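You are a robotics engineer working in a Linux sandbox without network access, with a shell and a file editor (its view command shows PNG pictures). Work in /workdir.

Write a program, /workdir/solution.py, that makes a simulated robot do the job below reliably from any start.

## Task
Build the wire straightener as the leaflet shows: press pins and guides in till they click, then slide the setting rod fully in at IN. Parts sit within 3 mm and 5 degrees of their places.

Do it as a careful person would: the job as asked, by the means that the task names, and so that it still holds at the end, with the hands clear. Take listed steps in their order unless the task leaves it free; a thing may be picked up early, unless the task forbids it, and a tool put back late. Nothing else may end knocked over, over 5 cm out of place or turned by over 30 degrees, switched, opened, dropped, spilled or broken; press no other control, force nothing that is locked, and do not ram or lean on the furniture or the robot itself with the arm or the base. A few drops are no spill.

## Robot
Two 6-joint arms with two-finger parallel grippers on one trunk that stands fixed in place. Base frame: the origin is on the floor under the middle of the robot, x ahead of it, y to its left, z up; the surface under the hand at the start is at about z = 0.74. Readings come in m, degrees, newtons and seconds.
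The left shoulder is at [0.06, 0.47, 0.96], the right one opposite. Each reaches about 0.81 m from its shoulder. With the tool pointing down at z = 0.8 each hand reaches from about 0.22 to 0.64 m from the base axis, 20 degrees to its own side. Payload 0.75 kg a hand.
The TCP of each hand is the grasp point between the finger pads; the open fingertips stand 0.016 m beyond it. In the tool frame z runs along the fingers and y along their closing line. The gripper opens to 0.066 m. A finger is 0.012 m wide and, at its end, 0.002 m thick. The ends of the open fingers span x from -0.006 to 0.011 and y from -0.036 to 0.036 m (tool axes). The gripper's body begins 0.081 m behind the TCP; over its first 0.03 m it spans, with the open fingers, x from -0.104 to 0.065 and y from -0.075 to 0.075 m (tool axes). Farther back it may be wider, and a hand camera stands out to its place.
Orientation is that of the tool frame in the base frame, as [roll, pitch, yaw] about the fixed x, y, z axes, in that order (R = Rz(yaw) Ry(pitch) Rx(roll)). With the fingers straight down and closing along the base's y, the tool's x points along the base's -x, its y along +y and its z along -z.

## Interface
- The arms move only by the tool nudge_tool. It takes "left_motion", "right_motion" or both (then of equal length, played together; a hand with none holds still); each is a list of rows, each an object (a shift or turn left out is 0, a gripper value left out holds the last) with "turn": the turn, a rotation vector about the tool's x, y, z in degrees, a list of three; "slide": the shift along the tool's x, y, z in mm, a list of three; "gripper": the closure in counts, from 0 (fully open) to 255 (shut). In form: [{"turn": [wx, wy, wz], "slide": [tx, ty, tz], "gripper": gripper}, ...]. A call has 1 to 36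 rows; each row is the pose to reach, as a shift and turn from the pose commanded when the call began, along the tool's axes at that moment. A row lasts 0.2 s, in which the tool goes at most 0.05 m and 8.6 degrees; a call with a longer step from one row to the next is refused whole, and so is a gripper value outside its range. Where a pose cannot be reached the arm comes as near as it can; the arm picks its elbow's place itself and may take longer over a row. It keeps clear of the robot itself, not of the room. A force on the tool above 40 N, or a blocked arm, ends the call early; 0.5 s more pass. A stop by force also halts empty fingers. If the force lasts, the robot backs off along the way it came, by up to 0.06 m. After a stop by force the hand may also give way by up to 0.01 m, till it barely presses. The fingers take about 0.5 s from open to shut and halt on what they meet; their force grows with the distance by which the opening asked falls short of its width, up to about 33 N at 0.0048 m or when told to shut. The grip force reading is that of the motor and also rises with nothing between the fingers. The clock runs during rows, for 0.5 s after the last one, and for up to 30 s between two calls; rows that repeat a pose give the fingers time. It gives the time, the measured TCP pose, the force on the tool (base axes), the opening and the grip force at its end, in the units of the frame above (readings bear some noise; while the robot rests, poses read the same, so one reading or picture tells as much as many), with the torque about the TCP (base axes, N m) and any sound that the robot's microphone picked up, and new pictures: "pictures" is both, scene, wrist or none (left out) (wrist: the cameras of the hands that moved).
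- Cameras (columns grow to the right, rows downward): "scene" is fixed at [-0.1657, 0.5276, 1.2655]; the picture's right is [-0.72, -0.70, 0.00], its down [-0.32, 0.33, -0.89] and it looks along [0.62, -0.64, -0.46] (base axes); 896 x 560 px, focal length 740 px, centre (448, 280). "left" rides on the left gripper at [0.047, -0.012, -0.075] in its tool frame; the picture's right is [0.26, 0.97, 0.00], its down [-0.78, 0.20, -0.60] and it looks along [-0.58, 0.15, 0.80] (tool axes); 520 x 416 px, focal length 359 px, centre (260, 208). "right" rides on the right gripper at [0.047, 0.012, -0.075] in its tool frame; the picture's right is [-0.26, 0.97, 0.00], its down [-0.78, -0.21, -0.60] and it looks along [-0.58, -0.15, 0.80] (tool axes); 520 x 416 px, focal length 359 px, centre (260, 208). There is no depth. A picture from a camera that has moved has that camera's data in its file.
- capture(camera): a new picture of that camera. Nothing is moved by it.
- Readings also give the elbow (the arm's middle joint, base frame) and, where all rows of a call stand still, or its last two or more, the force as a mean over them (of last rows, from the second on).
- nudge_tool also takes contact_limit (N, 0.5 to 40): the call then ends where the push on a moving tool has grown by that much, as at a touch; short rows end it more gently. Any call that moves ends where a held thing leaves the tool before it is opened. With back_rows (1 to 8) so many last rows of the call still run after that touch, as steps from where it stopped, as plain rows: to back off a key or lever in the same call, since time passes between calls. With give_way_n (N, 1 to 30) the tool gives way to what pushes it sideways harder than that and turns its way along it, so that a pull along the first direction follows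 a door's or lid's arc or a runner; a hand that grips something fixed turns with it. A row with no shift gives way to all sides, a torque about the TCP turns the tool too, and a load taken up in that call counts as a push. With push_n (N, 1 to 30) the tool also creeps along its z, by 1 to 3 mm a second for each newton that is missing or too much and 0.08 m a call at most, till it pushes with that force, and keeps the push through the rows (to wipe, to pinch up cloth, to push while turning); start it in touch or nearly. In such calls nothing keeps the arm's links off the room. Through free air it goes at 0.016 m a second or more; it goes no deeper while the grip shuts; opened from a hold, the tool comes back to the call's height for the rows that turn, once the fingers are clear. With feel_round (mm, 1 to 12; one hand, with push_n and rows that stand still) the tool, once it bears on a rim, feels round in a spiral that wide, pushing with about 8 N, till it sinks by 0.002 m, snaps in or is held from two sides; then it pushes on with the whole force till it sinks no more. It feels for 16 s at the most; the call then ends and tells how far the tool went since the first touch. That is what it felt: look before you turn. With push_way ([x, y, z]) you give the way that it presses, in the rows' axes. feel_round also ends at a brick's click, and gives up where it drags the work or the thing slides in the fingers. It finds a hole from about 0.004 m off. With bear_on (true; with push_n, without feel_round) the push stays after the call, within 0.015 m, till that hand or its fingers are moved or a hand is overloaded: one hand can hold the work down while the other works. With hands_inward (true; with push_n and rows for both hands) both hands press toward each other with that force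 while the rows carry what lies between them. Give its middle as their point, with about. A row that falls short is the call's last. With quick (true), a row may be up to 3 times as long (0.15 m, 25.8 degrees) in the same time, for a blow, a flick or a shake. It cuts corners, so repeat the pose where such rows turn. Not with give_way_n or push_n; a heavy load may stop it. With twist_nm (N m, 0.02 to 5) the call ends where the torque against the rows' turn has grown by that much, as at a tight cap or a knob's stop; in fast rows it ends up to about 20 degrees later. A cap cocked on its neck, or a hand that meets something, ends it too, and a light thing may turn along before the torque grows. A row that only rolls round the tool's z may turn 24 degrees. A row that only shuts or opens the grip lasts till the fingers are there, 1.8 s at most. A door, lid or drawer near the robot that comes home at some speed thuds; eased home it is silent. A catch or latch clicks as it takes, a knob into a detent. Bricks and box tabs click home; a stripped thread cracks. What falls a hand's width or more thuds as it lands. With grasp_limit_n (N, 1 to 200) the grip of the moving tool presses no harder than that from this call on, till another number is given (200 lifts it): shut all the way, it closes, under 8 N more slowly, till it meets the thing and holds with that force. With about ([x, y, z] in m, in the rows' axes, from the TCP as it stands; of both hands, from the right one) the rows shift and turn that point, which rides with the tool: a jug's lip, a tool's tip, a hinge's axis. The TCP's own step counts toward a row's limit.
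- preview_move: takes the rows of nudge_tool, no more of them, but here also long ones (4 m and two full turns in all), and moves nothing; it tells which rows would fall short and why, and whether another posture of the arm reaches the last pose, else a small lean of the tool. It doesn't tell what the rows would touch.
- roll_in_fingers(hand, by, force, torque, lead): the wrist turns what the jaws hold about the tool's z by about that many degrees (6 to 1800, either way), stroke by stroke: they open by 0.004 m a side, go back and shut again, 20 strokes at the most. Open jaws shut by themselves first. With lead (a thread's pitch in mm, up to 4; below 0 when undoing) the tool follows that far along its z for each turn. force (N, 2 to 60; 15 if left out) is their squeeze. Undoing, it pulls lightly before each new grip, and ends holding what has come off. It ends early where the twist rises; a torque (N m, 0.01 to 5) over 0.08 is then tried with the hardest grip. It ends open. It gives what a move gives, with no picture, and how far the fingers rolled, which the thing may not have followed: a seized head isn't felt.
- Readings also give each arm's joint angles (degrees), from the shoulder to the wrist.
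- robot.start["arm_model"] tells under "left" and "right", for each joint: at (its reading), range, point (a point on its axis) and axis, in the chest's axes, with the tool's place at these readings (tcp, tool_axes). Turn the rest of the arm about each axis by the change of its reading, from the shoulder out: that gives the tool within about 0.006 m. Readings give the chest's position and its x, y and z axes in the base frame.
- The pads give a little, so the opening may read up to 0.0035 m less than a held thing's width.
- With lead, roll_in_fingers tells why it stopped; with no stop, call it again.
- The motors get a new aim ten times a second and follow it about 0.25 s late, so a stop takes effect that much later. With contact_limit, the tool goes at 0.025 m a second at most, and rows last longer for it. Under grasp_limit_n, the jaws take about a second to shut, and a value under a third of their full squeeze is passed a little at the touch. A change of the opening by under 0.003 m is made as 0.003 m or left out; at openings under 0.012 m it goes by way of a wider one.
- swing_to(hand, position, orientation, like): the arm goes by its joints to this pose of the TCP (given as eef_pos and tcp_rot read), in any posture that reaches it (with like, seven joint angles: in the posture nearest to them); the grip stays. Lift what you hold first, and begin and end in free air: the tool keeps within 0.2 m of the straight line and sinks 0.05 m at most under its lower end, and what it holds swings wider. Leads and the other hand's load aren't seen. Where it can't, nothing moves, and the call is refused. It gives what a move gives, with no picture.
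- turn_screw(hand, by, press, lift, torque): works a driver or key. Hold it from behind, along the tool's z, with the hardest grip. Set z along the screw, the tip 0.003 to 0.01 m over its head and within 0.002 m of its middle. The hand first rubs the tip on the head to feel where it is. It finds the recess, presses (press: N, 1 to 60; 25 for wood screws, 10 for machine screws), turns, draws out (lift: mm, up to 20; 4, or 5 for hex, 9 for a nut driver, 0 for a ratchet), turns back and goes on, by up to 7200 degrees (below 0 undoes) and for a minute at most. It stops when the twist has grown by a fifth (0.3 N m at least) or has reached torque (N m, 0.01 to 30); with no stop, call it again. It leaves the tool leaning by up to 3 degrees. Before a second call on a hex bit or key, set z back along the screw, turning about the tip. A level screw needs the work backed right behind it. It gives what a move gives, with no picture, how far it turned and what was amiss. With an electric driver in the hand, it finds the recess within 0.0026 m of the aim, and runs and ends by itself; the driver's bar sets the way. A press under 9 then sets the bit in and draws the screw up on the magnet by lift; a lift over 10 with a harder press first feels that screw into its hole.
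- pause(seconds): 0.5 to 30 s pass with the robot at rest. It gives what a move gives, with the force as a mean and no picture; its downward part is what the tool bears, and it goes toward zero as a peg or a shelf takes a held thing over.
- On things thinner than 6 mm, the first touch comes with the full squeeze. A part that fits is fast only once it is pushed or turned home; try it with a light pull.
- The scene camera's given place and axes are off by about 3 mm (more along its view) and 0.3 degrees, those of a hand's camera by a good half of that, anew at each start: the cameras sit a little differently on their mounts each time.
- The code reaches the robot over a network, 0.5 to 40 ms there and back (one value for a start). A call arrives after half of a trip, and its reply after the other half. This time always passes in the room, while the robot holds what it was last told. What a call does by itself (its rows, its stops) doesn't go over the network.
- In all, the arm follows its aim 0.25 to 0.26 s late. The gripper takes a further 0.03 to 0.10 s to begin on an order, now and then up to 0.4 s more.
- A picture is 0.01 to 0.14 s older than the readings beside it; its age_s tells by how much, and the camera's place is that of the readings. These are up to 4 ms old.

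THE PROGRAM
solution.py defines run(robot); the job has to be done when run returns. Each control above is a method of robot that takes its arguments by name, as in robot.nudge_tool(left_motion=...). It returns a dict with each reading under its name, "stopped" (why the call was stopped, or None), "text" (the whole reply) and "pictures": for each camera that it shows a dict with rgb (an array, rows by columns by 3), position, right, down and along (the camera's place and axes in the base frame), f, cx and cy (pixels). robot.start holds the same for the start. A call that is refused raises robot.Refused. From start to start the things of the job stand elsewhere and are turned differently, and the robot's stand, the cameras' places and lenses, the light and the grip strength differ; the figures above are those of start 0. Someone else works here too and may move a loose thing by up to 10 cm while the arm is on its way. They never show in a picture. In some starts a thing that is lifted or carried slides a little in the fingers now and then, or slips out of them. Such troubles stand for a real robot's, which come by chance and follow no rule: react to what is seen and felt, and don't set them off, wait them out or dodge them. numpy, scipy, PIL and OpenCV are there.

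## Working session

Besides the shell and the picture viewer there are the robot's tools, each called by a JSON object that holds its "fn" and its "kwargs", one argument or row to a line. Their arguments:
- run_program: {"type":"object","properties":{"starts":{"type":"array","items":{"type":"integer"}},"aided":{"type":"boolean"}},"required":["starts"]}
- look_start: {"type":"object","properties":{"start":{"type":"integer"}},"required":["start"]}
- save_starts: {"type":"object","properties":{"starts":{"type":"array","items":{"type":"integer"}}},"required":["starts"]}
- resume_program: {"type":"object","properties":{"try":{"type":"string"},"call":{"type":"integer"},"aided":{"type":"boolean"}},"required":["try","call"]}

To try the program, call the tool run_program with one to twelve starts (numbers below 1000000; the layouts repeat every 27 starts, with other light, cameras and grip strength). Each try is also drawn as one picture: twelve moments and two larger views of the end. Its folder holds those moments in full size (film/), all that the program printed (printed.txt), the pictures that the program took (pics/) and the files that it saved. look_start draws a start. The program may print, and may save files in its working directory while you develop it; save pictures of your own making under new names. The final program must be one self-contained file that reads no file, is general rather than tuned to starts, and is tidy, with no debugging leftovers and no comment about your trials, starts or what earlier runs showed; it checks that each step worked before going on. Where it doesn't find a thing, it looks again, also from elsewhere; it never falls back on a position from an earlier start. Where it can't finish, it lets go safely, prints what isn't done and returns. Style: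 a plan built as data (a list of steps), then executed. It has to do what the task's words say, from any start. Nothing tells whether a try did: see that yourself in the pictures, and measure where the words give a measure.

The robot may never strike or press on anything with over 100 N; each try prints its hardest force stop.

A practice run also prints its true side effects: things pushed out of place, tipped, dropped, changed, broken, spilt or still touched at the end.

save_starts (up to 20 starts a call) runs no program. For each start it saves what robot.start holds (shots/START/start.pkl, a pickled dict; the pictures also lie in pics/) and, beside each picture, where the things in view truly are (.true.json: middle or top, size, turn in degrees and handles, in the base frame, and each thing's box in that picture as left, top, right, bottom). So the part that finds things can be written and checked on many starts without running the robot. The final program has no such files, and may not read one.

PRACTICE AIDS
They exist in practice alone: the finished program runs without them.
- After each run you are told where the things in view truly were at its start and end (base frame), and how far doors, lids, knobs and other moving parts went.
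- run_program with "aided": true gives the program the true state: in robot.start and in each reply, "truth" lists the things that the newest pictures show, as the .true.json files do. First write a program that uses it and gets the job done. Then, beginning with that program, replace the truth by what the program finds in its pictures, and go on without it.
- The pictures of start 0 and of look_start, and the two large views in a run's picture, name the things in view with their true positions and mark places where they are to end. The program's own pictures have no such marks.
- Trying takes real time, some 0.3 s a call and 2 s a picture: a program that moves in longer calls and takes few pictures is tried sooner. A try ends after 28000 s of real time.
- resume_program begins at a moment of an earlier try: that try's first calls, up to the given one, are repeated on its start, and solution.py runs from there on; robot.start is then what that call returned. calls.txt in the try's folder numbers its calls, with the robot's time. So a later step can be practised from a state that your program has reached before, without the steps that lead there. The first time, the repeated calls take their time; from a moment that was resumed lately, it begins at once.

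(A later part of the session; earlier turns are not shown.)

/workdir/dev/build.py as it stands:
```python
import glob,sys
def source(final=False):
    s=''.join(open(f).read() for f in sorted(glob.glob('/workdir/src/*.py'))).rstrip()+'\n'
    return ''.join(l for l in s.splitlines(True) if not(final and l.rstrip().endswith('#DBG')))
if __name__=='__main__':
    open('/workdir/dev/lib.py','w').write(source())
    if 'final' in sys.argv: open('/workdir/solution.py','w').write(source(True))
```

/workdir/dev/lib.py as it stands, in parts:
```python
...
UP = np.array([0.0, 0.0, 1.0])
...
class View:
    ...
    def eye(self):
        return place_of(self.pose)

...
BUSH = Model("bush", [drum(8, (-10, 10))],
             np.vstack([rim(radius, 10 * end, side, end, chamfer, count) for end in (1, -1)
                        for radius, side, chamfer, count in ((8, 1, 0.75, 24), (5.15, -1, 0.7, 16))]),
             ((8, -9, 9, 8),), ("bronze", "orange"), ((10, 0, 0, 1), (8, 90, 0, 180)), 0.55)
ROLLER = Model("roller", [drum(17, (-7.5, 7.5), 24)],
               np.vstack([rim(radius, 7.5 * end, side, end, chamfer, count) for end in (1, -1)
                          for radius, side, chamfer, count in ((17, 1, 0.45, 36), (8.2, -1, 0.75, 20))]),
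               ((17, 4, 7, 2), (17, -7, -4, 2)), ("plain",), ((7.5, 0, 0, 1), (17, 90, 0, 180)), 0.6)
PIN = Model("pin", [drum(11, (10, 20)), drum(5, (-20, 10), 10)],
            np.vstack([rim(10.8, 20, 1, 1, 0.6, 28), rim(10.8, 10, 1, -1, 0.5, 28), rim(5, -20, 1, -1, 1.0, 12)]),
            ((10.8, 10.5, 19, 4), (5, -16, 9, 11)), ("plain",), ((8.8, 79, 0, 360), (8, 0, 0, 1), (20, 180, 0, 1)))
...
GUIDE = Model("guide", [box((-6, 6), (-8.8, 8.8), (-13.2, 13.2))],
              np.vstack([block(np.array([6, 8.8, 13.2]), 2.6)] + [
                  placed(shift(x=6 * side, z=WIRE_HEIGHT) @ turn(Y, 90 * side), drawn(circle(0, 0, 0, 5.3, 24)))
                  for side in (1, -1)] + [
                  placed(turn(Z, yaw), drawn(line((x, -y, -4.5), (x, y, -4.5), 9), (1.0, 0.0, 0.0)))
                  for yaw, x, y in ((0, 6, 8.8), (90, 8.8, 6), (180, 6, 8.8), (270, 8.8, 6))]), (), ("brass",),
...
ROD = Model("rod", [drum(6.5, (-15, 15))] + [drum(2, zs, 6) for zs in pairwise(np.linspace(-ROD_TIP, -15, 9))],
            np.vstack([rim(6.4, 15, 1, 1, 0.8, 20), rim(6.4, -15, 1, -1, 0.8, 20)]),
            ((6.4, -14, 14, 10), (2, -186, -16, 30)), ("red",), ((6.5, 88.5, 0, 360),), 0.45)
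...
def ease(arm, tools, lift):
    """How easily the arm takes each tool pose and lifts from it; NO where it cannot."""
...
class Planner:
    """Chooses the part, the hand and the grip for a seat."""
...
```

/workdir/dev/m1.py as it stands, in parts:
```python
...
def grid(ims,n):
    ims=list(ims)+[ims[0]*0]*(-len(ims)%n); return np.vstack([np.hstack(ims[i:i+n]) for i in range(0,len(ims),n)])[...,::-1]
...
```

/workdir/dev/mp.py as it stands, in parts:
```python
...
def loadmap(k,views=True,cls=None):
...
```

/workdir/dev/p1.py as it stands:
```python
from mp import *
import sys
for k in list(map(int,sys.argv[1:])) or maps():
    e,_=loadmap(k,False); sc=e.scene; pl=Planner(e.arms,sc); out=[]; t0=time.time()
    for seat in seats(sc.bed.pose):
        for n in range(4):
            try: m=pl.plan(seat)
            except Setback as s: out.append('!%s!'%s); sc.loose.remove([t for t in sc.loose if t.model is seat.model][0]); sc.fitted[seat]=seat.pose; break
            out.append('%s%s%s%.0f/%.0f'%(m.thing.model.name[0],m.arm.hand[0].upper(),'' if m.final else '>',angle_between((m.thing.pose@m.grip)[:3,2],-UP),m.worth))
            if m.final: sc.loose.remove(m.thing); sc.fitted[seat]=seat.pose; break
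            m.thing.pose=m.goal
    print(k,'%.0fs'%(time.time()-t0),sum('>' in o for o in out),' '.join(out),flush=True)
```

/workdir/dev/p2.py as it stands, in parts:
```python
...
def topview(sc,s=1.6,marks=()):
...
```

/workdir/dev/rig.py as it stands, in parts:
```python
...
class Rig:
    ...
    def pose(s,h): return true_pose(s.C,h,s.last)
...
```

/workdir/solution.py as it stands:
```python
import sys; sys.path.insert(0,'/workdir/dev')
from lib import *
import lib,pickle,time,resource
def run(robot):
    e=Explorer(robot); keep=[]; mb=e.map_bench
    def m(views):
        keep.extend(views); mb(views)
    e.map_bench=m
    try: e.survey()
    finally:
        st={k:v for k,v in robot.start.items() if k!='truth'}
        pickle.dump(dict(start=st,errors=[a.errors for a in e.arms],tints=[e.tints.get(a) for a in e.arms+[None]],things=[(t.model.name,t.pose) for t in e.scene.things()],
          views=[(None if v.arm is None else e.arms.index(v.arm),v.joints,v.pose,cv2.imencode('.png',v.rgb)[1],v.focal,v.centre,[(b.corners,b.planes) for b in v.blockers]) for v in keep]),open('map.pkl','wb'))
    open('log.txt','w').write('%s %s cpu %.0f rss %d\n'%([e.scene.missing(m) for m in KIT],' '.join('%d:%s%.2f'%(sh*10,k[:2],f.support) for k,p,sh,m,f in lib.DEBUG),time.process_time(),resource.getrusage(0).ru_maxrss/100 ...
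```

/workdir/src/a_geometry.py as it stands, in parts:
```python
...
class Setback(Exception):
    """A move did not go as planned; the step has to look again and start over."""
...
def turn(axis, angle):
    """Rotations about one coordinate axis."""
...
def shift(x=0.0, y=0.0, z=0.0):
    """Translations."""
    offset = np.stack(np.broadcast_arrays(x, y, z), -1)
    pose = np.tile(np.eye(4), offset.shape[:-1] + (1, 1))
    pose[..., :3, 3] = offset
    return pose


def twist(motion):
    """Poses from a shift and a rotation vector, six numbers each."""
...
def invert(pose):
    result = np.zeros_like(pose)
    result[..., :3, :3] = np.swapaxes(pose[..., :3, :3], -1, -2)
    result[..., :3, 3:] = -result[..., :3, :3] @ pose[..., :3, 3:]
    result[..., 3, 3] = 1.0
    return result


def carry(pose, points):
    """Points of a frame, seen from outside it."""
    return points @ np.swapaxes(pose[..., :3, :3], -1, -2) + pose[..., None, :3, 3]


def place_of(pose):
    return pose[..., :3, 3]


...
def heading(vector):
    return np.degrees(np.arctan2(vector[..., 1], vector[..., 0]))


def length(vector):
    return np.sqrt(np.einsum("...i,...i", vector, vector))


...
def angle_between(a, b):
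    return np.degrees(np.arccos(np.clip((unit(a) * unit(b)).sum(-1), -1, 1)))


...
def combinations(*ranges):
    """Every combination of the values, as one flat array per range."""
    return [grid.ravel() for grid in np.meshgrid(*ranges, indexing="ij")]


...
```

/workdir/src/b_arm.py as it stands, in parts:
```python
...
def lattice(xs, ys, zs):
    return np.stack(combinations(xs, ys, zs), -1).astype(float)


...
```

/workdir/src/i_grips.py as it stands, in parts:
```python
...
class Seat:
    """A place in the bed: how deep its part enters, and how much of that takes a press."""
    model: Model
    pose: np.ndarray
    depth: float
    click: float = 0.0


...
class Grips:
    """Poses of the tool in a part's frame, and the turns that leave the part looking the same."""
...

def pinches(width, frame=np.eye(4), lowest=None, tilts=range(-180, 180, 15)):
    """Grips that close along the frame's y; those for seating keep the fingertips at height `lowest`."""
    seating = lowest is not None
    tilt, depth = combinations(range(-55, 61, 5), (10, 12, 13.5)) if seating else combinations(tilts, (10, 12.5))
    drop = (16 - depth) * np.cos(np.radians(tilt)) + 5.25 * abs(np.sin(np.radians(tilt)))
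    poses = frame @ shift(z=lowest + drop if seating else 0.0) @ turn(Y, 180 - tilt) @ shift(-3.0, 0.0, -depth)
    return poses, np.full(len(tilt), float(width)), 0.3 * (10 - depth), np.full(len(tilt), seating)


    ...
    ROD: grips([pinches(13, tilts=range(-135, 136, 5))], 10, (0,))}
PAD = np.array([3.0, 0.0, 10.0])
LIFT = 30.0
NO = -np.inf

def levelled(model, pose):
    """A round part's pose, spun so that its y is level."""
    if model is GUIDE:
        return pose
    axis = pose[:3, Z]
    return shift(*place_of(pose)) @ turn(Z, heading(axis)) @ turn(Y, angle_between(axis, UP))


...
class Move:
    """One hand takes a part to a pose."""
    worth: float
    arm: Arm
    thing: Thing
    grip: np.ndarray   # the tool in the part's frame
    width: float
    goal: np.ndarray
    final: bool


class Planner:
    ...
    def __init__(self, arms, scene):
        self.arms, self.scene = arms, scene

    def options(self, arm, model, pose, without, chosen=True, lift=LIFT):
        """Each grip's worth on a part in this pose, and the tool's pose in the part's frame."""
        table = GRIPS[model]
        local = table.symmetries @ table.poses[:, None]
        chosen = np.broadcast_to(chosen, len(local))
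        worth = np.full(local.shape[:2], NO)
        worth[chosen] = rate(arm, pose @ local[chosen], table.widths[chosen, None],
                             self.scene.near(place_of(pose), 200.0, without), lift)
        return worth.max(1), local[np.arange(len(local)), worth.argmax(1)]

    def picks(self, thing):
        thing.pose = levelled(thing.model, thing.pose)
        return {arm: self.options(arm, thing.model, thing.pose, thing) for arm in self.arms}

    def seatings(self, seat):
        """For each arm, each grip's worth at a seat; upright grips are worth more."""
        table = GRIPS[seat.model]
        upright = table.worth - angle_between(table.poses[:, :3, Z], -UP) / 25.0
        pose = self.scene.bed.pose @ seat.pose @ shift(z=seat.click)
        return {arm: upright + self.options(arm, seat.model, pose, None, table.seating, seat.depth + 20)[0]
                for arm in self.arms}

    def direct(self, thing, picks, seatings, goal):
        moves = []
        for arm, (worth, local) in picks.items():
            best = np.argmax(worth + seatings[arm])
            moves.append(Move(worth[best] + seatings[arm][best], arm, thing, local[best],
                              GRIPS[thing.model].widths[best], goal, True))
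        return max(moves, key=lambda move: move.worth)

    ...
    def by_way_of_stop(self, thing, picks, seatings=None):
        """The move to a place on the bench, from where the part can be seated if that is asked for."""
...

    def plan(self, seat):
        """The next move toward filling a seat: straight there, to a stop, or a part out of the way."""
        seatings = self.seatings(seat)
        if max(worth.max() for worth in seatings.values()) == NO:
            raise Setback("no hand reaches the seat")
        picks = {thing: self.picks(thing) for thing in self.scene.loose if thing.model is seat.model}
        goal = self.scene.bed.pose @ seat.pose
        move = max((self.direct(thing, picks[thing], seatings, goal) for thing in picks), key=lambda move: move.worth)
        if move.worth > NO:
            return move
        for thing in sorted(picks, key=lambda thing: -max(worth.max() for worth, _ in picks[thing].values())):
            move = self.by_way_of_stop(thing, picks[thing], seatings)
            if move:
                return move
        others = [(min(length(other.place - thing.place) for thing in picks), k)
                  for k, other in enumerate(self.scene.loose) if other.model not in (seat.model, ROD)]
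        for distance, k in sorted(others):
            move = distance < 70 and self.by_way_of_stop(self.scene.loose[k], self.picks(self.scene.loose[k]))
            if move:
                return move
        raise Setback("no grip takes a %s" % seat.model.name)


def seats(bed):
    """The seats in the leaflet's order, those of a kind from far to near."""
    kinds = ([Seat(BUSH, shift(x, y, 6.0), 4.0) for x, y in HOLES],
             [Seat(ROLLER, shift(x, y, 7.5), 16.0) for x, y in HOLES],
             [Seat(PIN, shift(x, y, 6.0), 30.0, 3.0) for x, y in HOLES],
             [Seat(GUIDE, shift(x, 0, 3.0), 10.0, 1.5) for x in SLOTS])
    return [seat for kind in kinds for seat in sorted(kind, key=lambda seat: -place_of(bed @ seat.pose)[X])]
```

```bash
cd /workdir && python - <<'E'
p='src/i_grips.py'; s=open(p).read()
a=s.index('def pinches('); b=s.index('PAD = np.array')
s=s[:a]+'''# Where a part may sit on the pads (tool x and z), and what that is worth.
PAD_PLACES = np.array([(3, 10, 0), (3, 12, -0.6), (3, 13.5, -1.0), (-0.5, 12, -2.5), (6.5, 12, -2.5)])
FINGERTIP = np.array([(-2.0, 0.0, 16.0), (8.5, 0.0, 16.0)])
MAKESHIFT = -1.5   # grips worth less serve only where no better one does


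def pinches(width, frame=np.eye(4), tilts=range(-180, 180, 15), lowest=None, worth=0.0):
    """Grips that close along the frame's y; those for seating keep the fingertips at height `lowest`."""
    seating = lowest is not None
    tilt, place = combinations(range(-55, 61, 5) if seating else tilts, range(len(PAD_PLACES)))
    x, z, firmness = PAD_PLACES[place].T
    poses = turn(Y, 180 - tilt) @ shift(-x, 0.0, -z)
    if seating:
        poses = shift(z=lowest - carry(poses, FINGERTIP)[..., Z].min(-1)) @ poses
    return frame @ poses, np.full(len(tilt), float(width)), worth + firmness, np.full(len(tilt), seating)


def grips(spin, flips, *families):
    spins, flip = combinations(np.arange(0, 360, spin), flips)
    return Grips(*map(np.concatenate, zip(*families)), turn(X, flip) @ turn(Z, spins))


ACROSS = (-120, -105, -90, -75, 75, 90, 105, 120)
ENDWISE = turn(X, 90)
GRIPS = {
    BUSH: grips(10, (0, 180), pinches(16, lowest=-2.5), pinches(16, lowest=2.0, worth=-2),
                pinches(16, tilts=ACROSS), pinches(20, ENDWISE, [0])),
    ROLLER: grips(10, (0, 180), pinches(34, lowest=-6.5), pinches(34, tilts=ACROSS),
                  pinches(34, shift(z=5), range(-45, 46, 15), worth=-2), pinches(15, ENDWISE @ shift(z=9), [0])),
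    PIN: grips(10, (0,), pinches(21.6, lowest=10.5), pinches(21.6, shift(z=15), ACROSS),
               pinches(10, shift(z=-3), ACROSS + (-135, 135)), pinches(40, ENDWISE, [0]),
               pinches(10, shift(z=15) @ ENDWISE, [0], worth=-2)),
    GUIDE: grips(180, (0,), pinches(26.4, ENDWISE), *[
        family for width, frame in ((17.6, turn(Z, 0)), (12, turn(Z, 90))) for family in (
            pinches(width, frame, lowest=1.0), pinches(width, frame, lowest=5.0, worth=-2), pinches(width, frame),
            pinches(width, frame @ shift(z=7), worth=-2), pinches(width, frame @ shift(z=-7), worth=-2))]),
    ROD: grips(10, (0,), pinches(13, tilts=range(-135, 136, 5)))}
'''+s[b:]
s=s.replace("pinches(10, shift(z=15) @ ENDWISE, [0], worth=-2)","pinches(10, shift(z=15) @ ENDWISE @ shift(z=11.5), [0], worth=-2)")
s=s.replace('''    """A place in the bed: how deep its part enters, and how much of that takes a press."""
    model: Model
    pose: np.ndarray
    depth: float
    click: float = 0.0
''','''    """A place in the bed: how deep its part enters, and how far short of that it is let go."""
    model: Model
    pose: np.ndarray
    depth: float
    short: float
''')
s=s.replace("shift(z=seat.click)","shift(z=seat.short)")
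s=s.replace("shift(x, y, 6.0), 4.0)","shift(x, y, 6.0), 4.0, 0.0)").replace("7.5), 16.0)","7.5), 16.0, 2.0)").replace("30.0, 3.0)","30.0, 6.0)").replace("10.0, 1.5)","10.0, 4.0)")
s=s.replace('''        self.arms, self.scene = arms, scene

''','''        self.arms, self.scene = arms, scene
        self.least = MAKESHIFT

''')
s=s.replace("chosen = np.broadcast_to(chosen, len(local))","chosen = chosen & (table.worth > self.least)")
a=s.index('    def plan(self, seat):'); b=s.index('def seats(bed)')
s=s[:a]+'''    def toward(self, seat):
        """The move that takes a part to a seat, or else to a stop from where it can get there."""
        seatings = self.seatings(seat)
        if max(worth.max() for worth in seatings.values()) == NO:
            return None
        picks = {thing: self.picks(thing) for thing in self.scene.loose if thing.model is seat.model}
        goal = self.scene.bed.pose @ seat.pose
        move = max((self.direct(thing, picks[thing], seatings, goal) for thing in picks), key=lambda move: move.worth)
        if move.worth > NO:
            return move
        firsts = {thing: max(worth.max() for worth, _ in picks[thing].values()) for thing in picks}
        moves = (self.by_way_of_stop(thing, picks[thing], seatings)
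                 for thing in sorted(picks, key=firsts.get, reverse=True) if firsts[thing] > NO)
        return next(filter(None, moves), None)

    def plan(self, seat):
        """The next move toward filling a seat, if need be one that takes another part out of the way."""
        for self.least in (MAKESHIFT, NO):
            move = self.toward(seat)
            if move:
                return move
        wanted = np.array([thing.place for thing in self.scene.loose if thing.model is seat.model])
        for other in self.scene.loose:
            if other.model not in (seat.model, ROD) and length(wanted - other.place).min() < 70:
                move = self.by_way_of_stop(other, self.picks(other))
                if move:
                    return move
        raise Setback("no grip takes a %s to its seat" % seat.model.name)


'''+s[b:]
open(p,'w').write(s)
E
export OMP_NUM_THREADS=1 OPENBLAS_NUM_THREADS=1; cd dev; python build.py; sed -i "s/'' if m.final else '>',/('' if m.final else '>')+'*'*(pl.least==NO),/" p1.py; python p1.py 0 1 2 3 4 5 6 7 8 > o1 & python p1.py 9 10 11 12 13 14 16 20 25 >o2; wait; cat o1 o2
```

```text
0 17s 1 bL45/16 bR40/18 bR40/17 bR32/13 bL*35/14 rL44/12 rR34/14 rL36/14 rL50/9 rL30/14 pL34/17 pR34/19 pR39/18 pR21/16 pR26/15 !no grip takes a guide to its seat! gR>1/20 gR35/14
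1 13s 1 bR40/18 bL45/17 bL45/16 bL40/17 bL45/11 rR39/14 rL46/12 rL>60/17 rR30/15 rL40/14 rL41/6 pR35/19 pR35/19 pR54/19 pR29/18 pR26/12 !no grip takes a guide to its seat! gR4/20
2 19s 2 bR5/20 bR16/19 bL30/19 bL40/18 bL40/17 rL22/15 rL39/13 rL29/15 rL44/11 rL30/12 pR6/20 pR29/18 pR30/18 pR21/14 pR>*32/21 pR54/19 gR30/12 gR>0/16 gR40/14
3 15s 1 bR40/18 bL30/19 bL21/19 bL40/18 bL30/18 rL39/13 rL35/14 rL19/15 rL35/14 rL30/12 pR35/19 pL45/17 pL29/17 pR29/18 pR31/16 gR>1/19 gR40/13 !no grip takes a guide to its seat!
4 17s 2 bR35/18 bR25/19 bR35/19 bL>40/22 bR20/19 bL45/17 rR24/17 rR46/12 rL21/14 rL>51/17 rR25/15 rL40/12 pR35/19 pR25/19 pR44/19 pR34/18 pR21/16 !no grip takes a guide to its seat! !no grip takes a guide to its seat!
5 18s 2 bR36/18 bR25/19 bR31/19 bR45/16 bR*45/12 rR35/14 rR24/15 rR14/15 rR45/13 rL>24/18 rR15/15 pR34/19 pR19/19 pR11/20 pR35/16 pR>32/19 pR59/19 !no grip takes a guide to its seat! gR44/13
6 14s 1 bL40/18 bL30/19 bL15/19 bL25/19 bL60/16 rL40/14 rL31/15 rL19/15 rL36/14 rL35/13 pR40/18 pL34/18 pL45/18 pR35/19 pL19/18 gR41/16 gR>34/19 gL25/19
7 19s 3 bL26/19 bL16/19 bL5/20 bL30/19 bL30/15 rL40/17 rL15/16 rL5/15 rL30/15 rL30/13 pL20/19 pL30/19 pL50/19 pR>41/22 pL59/19 pR>15/22 pL59/19 !no grip takes a guide to its seat! gR>0/19 gL35/14
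8 20s 3 bR35/19 bL26/19 bL40/18 bL40/17 bR*35/14 rL51/17 rL24/15 rR19/15 rR29/14 rL10/16 pL39/18 pR34/17 pR29/18 pR35/17 pR>*32/21 pL54/19 gR>*30/14 gR*20/13 gR>*1/15 gL35/14
9 20s 2 bR30/19 bL40/18 bL30/19 bR45/16 bR*30/13 rR29/14 rL40/14 rL31/15 rL45/12 rL>*45/14 rL35/15 pR25/19 pR40/18 pR20/16 pR34/12 pR>*11/20 pR44/18 gR30/11 !no grip takes a guide to its seat!
10 24s 5 bL39/18 bL39/17 bL31/19 bL44/17 bL35/19 rL39/14 rL39/13 rL30/15 rL45/12 rL40/14 pR>45/21 pL35/17 pR55/15 pR>45/21 pL34/17 pR40/18 pR>26/22 pL49/18 gR>36/20 gL35/16 gR>*29/13 gR30/14
11 16s 2 bL40/18 bR35/19 bR40/18 bL36/18 bL50/14 rL40/14 rL50/11 rL>60/18 rR20/16 rL40/13 rL46/7 pR40/18 pR30/19 pR20/19 pR24/18 pR35/17 !no grip takes a guide to its seat! gR>0/19 gR30/14
12 14s 1 bR40/18 bL30/19 bL16/19 bL35/18 bL30/13 rL41/14 rL30/15 rL19/15 rL31/14 !no grip takes a roller to its seat! pR36/18 pL24/18 pL44/18 pR35/19 pR34/17 gR41/16 gR>1/19 gL35/14
13 19s 1 bR15/19 bR25/19 bL15/19 bL30/19 bL15/19 rL50/17 rL30/15 rL21/15 rR16/15 rL19/15 pR15/19 pR25/19 pR35/18 pR39/18 pR36/17 gR30/14 gR>0/18 gL30/14
14 12s 1 bR40/18 bL40/17 bL35/19 bL*40/12 bR*50/10 rR35/13 rL16/16 rL35/14 rL55/11 rL45/14 pR35/19 pR44/17 pL29/18 pR45/19 pR34/12 gR45/11 gR>0/18 gL35/13
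16 16s 2 bR35/19 bL40/18 bR40/18 bL25/19 bR40/11 rL20/15 rL40/14 rR45/11 rL20/15 rL24/7 pR30/19 pR35/19 pR26/16 pR42/13 pR>4/22 pR54/19 !no grip takes a guide to its seat! gR>15/15 gL40/12
20 17s 2 bR1/20 bR11/20 bR20/19 bR40/16 bR40/13 rR21/15 rR40/13 rR46/12 rL>60/18 rR10/16 rL>60/18 rR10/15 pR0/20 pR53/19 pR39/18 pR29/18 pR26/17 gR45/13 !no grip takes a guide to its seat!
25 14s 3 bR40/18 bL35/19 bL30/19 bR51/14 bR>5/20 bL20/19 rL15/16 rL4/18 rL19/15 rL39/13 rL40/12 pR39/18 pR44/17 pL40/15 pR44/19 pR31/16 gR>30/18 gR35/16 gR>1/19 gL30/14
```

```bash
cd /workdir/dev; export OMP_NUM_THREADS=1 OPENBLAS_NUM_THREADS=1; cat > p3.py <<'E'
from p2 import *
ims=[]
for k in map(int,sys.argv[1:]):
    e,_=loadmap(k,False); sc=e.scene; pl=Planner(e.arms,sc); pl.least=NO; S=seats(sc.bed.pose); bad=[]
    for s in S[:15]: sc.fitted[s]=s.pose
    sc.loose=[t for t in sc.loose if t.model in(GUIDE,ROD) or k==12 and t.model is ROLLER]
    print(k,'bed',sc.bed.place,heading(sc.bed.pose[:3,0]).round(),end=' ')
    for s in S[15:]:
        T=GRIPS[GUIDE]; P=sc.bed.pose@s.pose@shift(z=4); loc=T.symmetries@T.poses[T.seating][:,None]
        w=pl.seatings(s); print('seat',place_of(P)[:2],[(int((ease(a,P@loc,30)>NO).sum()),int((w[a]>NO).sum())) for a in e.arms],end=' ')
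    for t in sc.loose:
        if t.model is not ROD:
            n=[int((w>NO).sum()) for w,_ in pl.picks(t).values()]; print(t.model.name[0],n,end=' ')
            if not max(n): bad.append(t.place)
    print(); ims.append(topview(sc,.7,bad))
cv2.imwrite('../dbg/a.png',grid(ims,3))
E
python p3.py 0 1 3 4 5 7 9 11 12 16 20
```

```text
0 bed [548.62 -18.64 762.  ] -1.0 seat [627.6  -20.42] [(0, 0), (0, 0)] seat [469.64 -16.87] [(348, 188), (422, 412)] g [0, 66] g [0, 130] 
1 bed [543.52 -51.35 762.  ] -172.0 seat [621.66 -39.71] [(0, 0), (57, 0)] seat [465.39 -62.99] [(147, 137), (540, 310)] g [0, 66] g [0, 619] 
3 bed [541.83  45.31 762.  ] -90.0 seat [542.17 -33.69] [(0, 0), (307, 272)] seat [541.48 124.31] [(476, 438), (0, 0)] g [0, 0] g [0, 53] 
4 bed [551.71 -84.09 762.  ] 26.0 seat [622.6  -49.23] [(0, 0), (61, 4)] seat [ 480.81 -118.96] [(43, 0), (565, 360)] g [0, 40] g [0, 64] 
5 bed [ 575.36 -118.62  762.  ] -103.0 seat [592.99 -41.61] [(0, 0), (87, 0)] seat [ 557.74 -195.63] [(0, 0), (556, 440)] g [0, 39] g [0, 145] 
7 bed [548.16 140.7  762.  ] -89.0 seat [549.24  61.71] [(325, 189), (0, 0)] seat [547.07 219.69] [(622, 450), (0, 0)] g [0, 12] g [0, 77] 
9 bed [537.98  -4.61 762.  ] -90.0 seat [538.04 -83.61] [(0, 0), (395, 365)] seat [537.92  74.39] [(393, 358), (0, 0)] g [0, 129] g [0, 0] 
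11 bed [548.83 -43.6  762.  ] -96.0 seat [557.59  34.92] [(150, 130), (0, 0)] seat [ 540.08 -122.11] [(0, 0), (484, 450)] g [0, 4] g [0, 93] 
12 bed [540.84  53.54 762.  ] -90.0 seat [541.02 -25.46] [(0, 0), (303, 273)] seat [540.65 132.54] [(500, 435), (0, 0)] r [120, 0] r [161, 0] r [160, 0] g [0, 111] r [0, 0] g [0, 442] r [161, 0] 
16 bed [539.08  -9.78 762.  ] -62.0 seat [576.1  -79.57] [(0, 0), (109, 109)] seat [502.06  60.01] [(440, 410), (121, 93)] g [0, 6] g [0, 12] 
20 bed [ 538.33 -156.16  762.  ] -90.0 seat [ 538.51 -235.16] [(0, 0), (674, 440)] seat [538.16 -77.16] [(0, 0), (399, 242)] g [0, 34] g [0, 145] 
```

View /workdir/dbg/a.png

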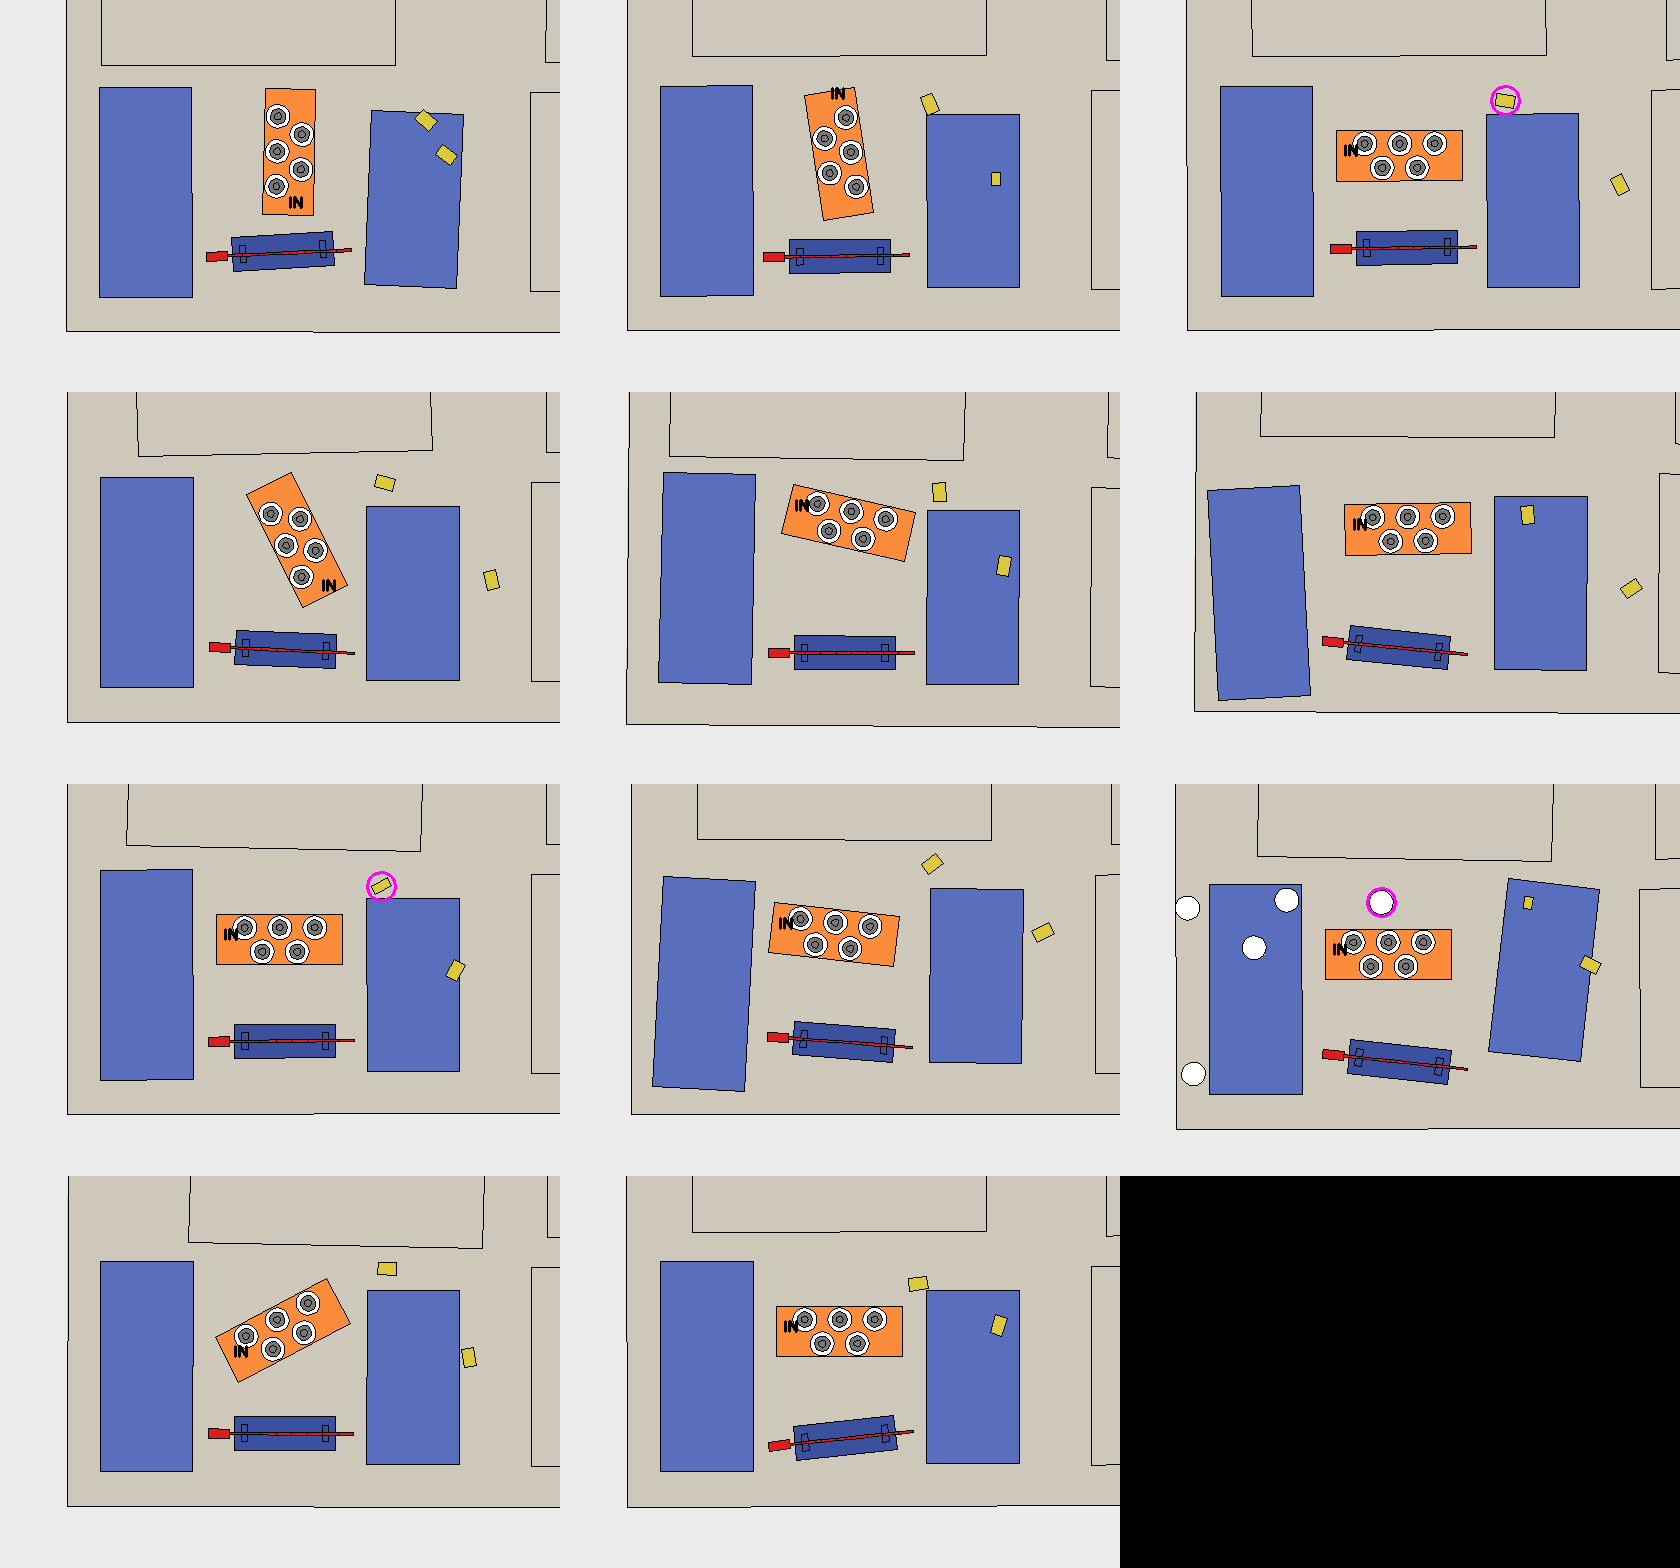

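```bash
cd /workdir && python - <<'E'
p='src/i_grips.py'; s=open(p).read()
s=s.replace('''LIFT = 30.0
''','''SKEWS = shift(*PAD) @ twist(lattice([0], [0], [0]) @ np.eye(3, 6) + np.pad(lattice((0, -18, 18), [0], (0, -18, 18)), ((0, 0), (3, 0)))) @ shift(*-PAD)
LIFT = 30.0
''').replace("lattice([0], [0], [0]) @ np.eye(3, 6) + ","")
s=s.replace('''    grip: np.ndarray   # the tool in the part's frame
    width: float
''','''    approach: np.ndarray   # the tool in the part's frame as the fingers shut
    held: np.ndarray       # the part in the tool's frame after that
    width: float
''')
s=s.replace('''    def options(self, arm, model, pose, without, chosen=True, lift=LIFT):''','''    def options(self, arm, model, pose, without, chosen=True, lift=LIFT, skew=np.eye(4), extra=0.0):''')
s=s.replace("local = table.symmetries @ table.poses[:, None]","local = table.symmetries @ table.poses[:, None] @ skew")
s=s.replace("table.widths[chosen, None],","table.widths[chosen, None] + extra,")
s=s.replace('''        thing.pose = levelled(thing.model, thing.pose)
        return {arm: self.options(arm, thing.model, thing.pose, thing) for arm in self.arms}
''','''        """For each arm, the options on a loose part; a guide also squares itself in fingers that come askew."""
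        thing.pose = levelled(thing.model, thing.pose)
        picks = {arm: self.options(arm, thing.model, thing.pose, thing) for arm in self.arms}
        if thing.model is GUIDE and self.least == NO:
            for (arm, (worth, local)), skew in product(picks.items(), SKEWS[1:]):
                other, askew = self.options(arm, GUIDE, thing.pose, thing, skew=skew, extra=4.0)
                better = other - 4.0 > worth
                worth[better], local[better] = other[better] - 4.0, askew[better]
        return picks
''')
s=s.replace('''        moves = []
        for arm, (worth, local) in picks.items():''','''        moves, table = [], GRIPS[thing.model]
        for arm, (worth, local) in picks.items():''')
s=s.replace("GRIPS[thing.model].widths[best], goal, True))","invert(table.poses[best]), table.widths[best], goal, True))")
a=s.index('    def toward(self, seat):'); b=s.index('    def plan(self, seat):')
s=s[:a]+'''    def toward(self, seat):
        """Moves that take a part to a seat: straight there, by one stop, by two."""
        seatings, table = self.seatings(seat), GRIPS[seat.model]
        if max(worth.max() for worth in seatings.values()) == NO:
            return
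        picks = {thing: self.picks(thing) for thing in self.scene.loose if thing.model is seat.model}
        goal = self.scene.bed.pose @ seat.pose
        move = max((self.direct(thing, picks[thing], seatings, goal) for thing in picks), key=lambda move: move.worth)
        yield move if move.worth > NO else None
        firsts = {thing: max(worth.max() for worth, _ in picks[thing].values()) for thing in picks}
        things = [thing for thing in sorted(picks, key=firsts.get, reverse=True) if firsts[thing] > NO]
        for thing in things:
            yield self.by_way_of_stop(thing, picks[thing], seatings)
        steep = table.seating & (angle_between(table.poses[:, :3, Z], -UP) < 46)
        for thing in things if self.least == NO else ():
            yield self.by_way_of_stop(thing, picks[thing], dict.fromkeys(self.arms, np.where(steep, table.worth, NO)))

'''+s[b:]
s=s.replace("            move = self.toward(seat)\n","            move = next(filter(None, self.toward(seat)), None)\n")
open(p,'w').write(s)
E
export OMP_NUM_THREADS=1 OPENBLAS_NUM_THREADS=1; cd dev; python build.py; sed -i "s/m.grip/m.approach/" p1.py; python p1.py 3 4 7 9 > o1 & python p1.py 11 16 20 >o2; wait; cat o1 o2 | awk '{printf "%s %s %s ",$1,$2,$3; for(i=19;i<=NF;i++) printf "%s ",$i; print ""}'; python -c "
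from mp import *
e,_=loadmap(12,False); pl=Planner(e.arms,e.scene); pl.least=NO
for t in e.scene.loose:
    if t.model is ROLLER: print(t.place,[(int((w>NO).sum()),w.max()) for w,_ in pl.picks(t).values()])"
```

```text
3 15s 1 gR>1/19 gR40/13 !no grip takes a guide to its seat! 
4 27s 5 pR34/18 pR21/16 gR>*36/11 gR*35/12 gR>*15/11 gR>30/21 gR10/20 
7 22s 4 pR>15/22 pL59/19 gR>*45/14 gL35/16 gR>0/19 gL35/14 
9 20s 3 pR>*11/20 pR44/18 gR30/11 gR>*30/14 gL40/16 
11 22s 4 pR35/17 gR>*0/14 gR>40/17 gL50/16 gR>30/16 gR35/14 
16 23s 4 pR54/19 gR>*15/12 gR>30/18 gR30/16 gR>31/14 gL35/12 
20 23s 3 pR29/18 pR26/17 gR45/13 gR>*45/13 gR15/17 
[618.3  198.64 763.28] [(120, np.float64(10.0)), (0, np.float64(-inf))]
[550.25 245.28 763.04] [(161, np.float64(10.0)), (0, np.float64(-inf))]
[607.01 340.56 746.93] [(160, np.float64(10.0)), (0, np.float64(-inf))]
[614.69  63.85 747.4 ] [(32, np.float64(8.18447098725755)), (0, np.float64(-inf))]
[370.   331.78 747.3 ] [(161, np.float64(10.0)), (0, np.float64(-inf))]
```

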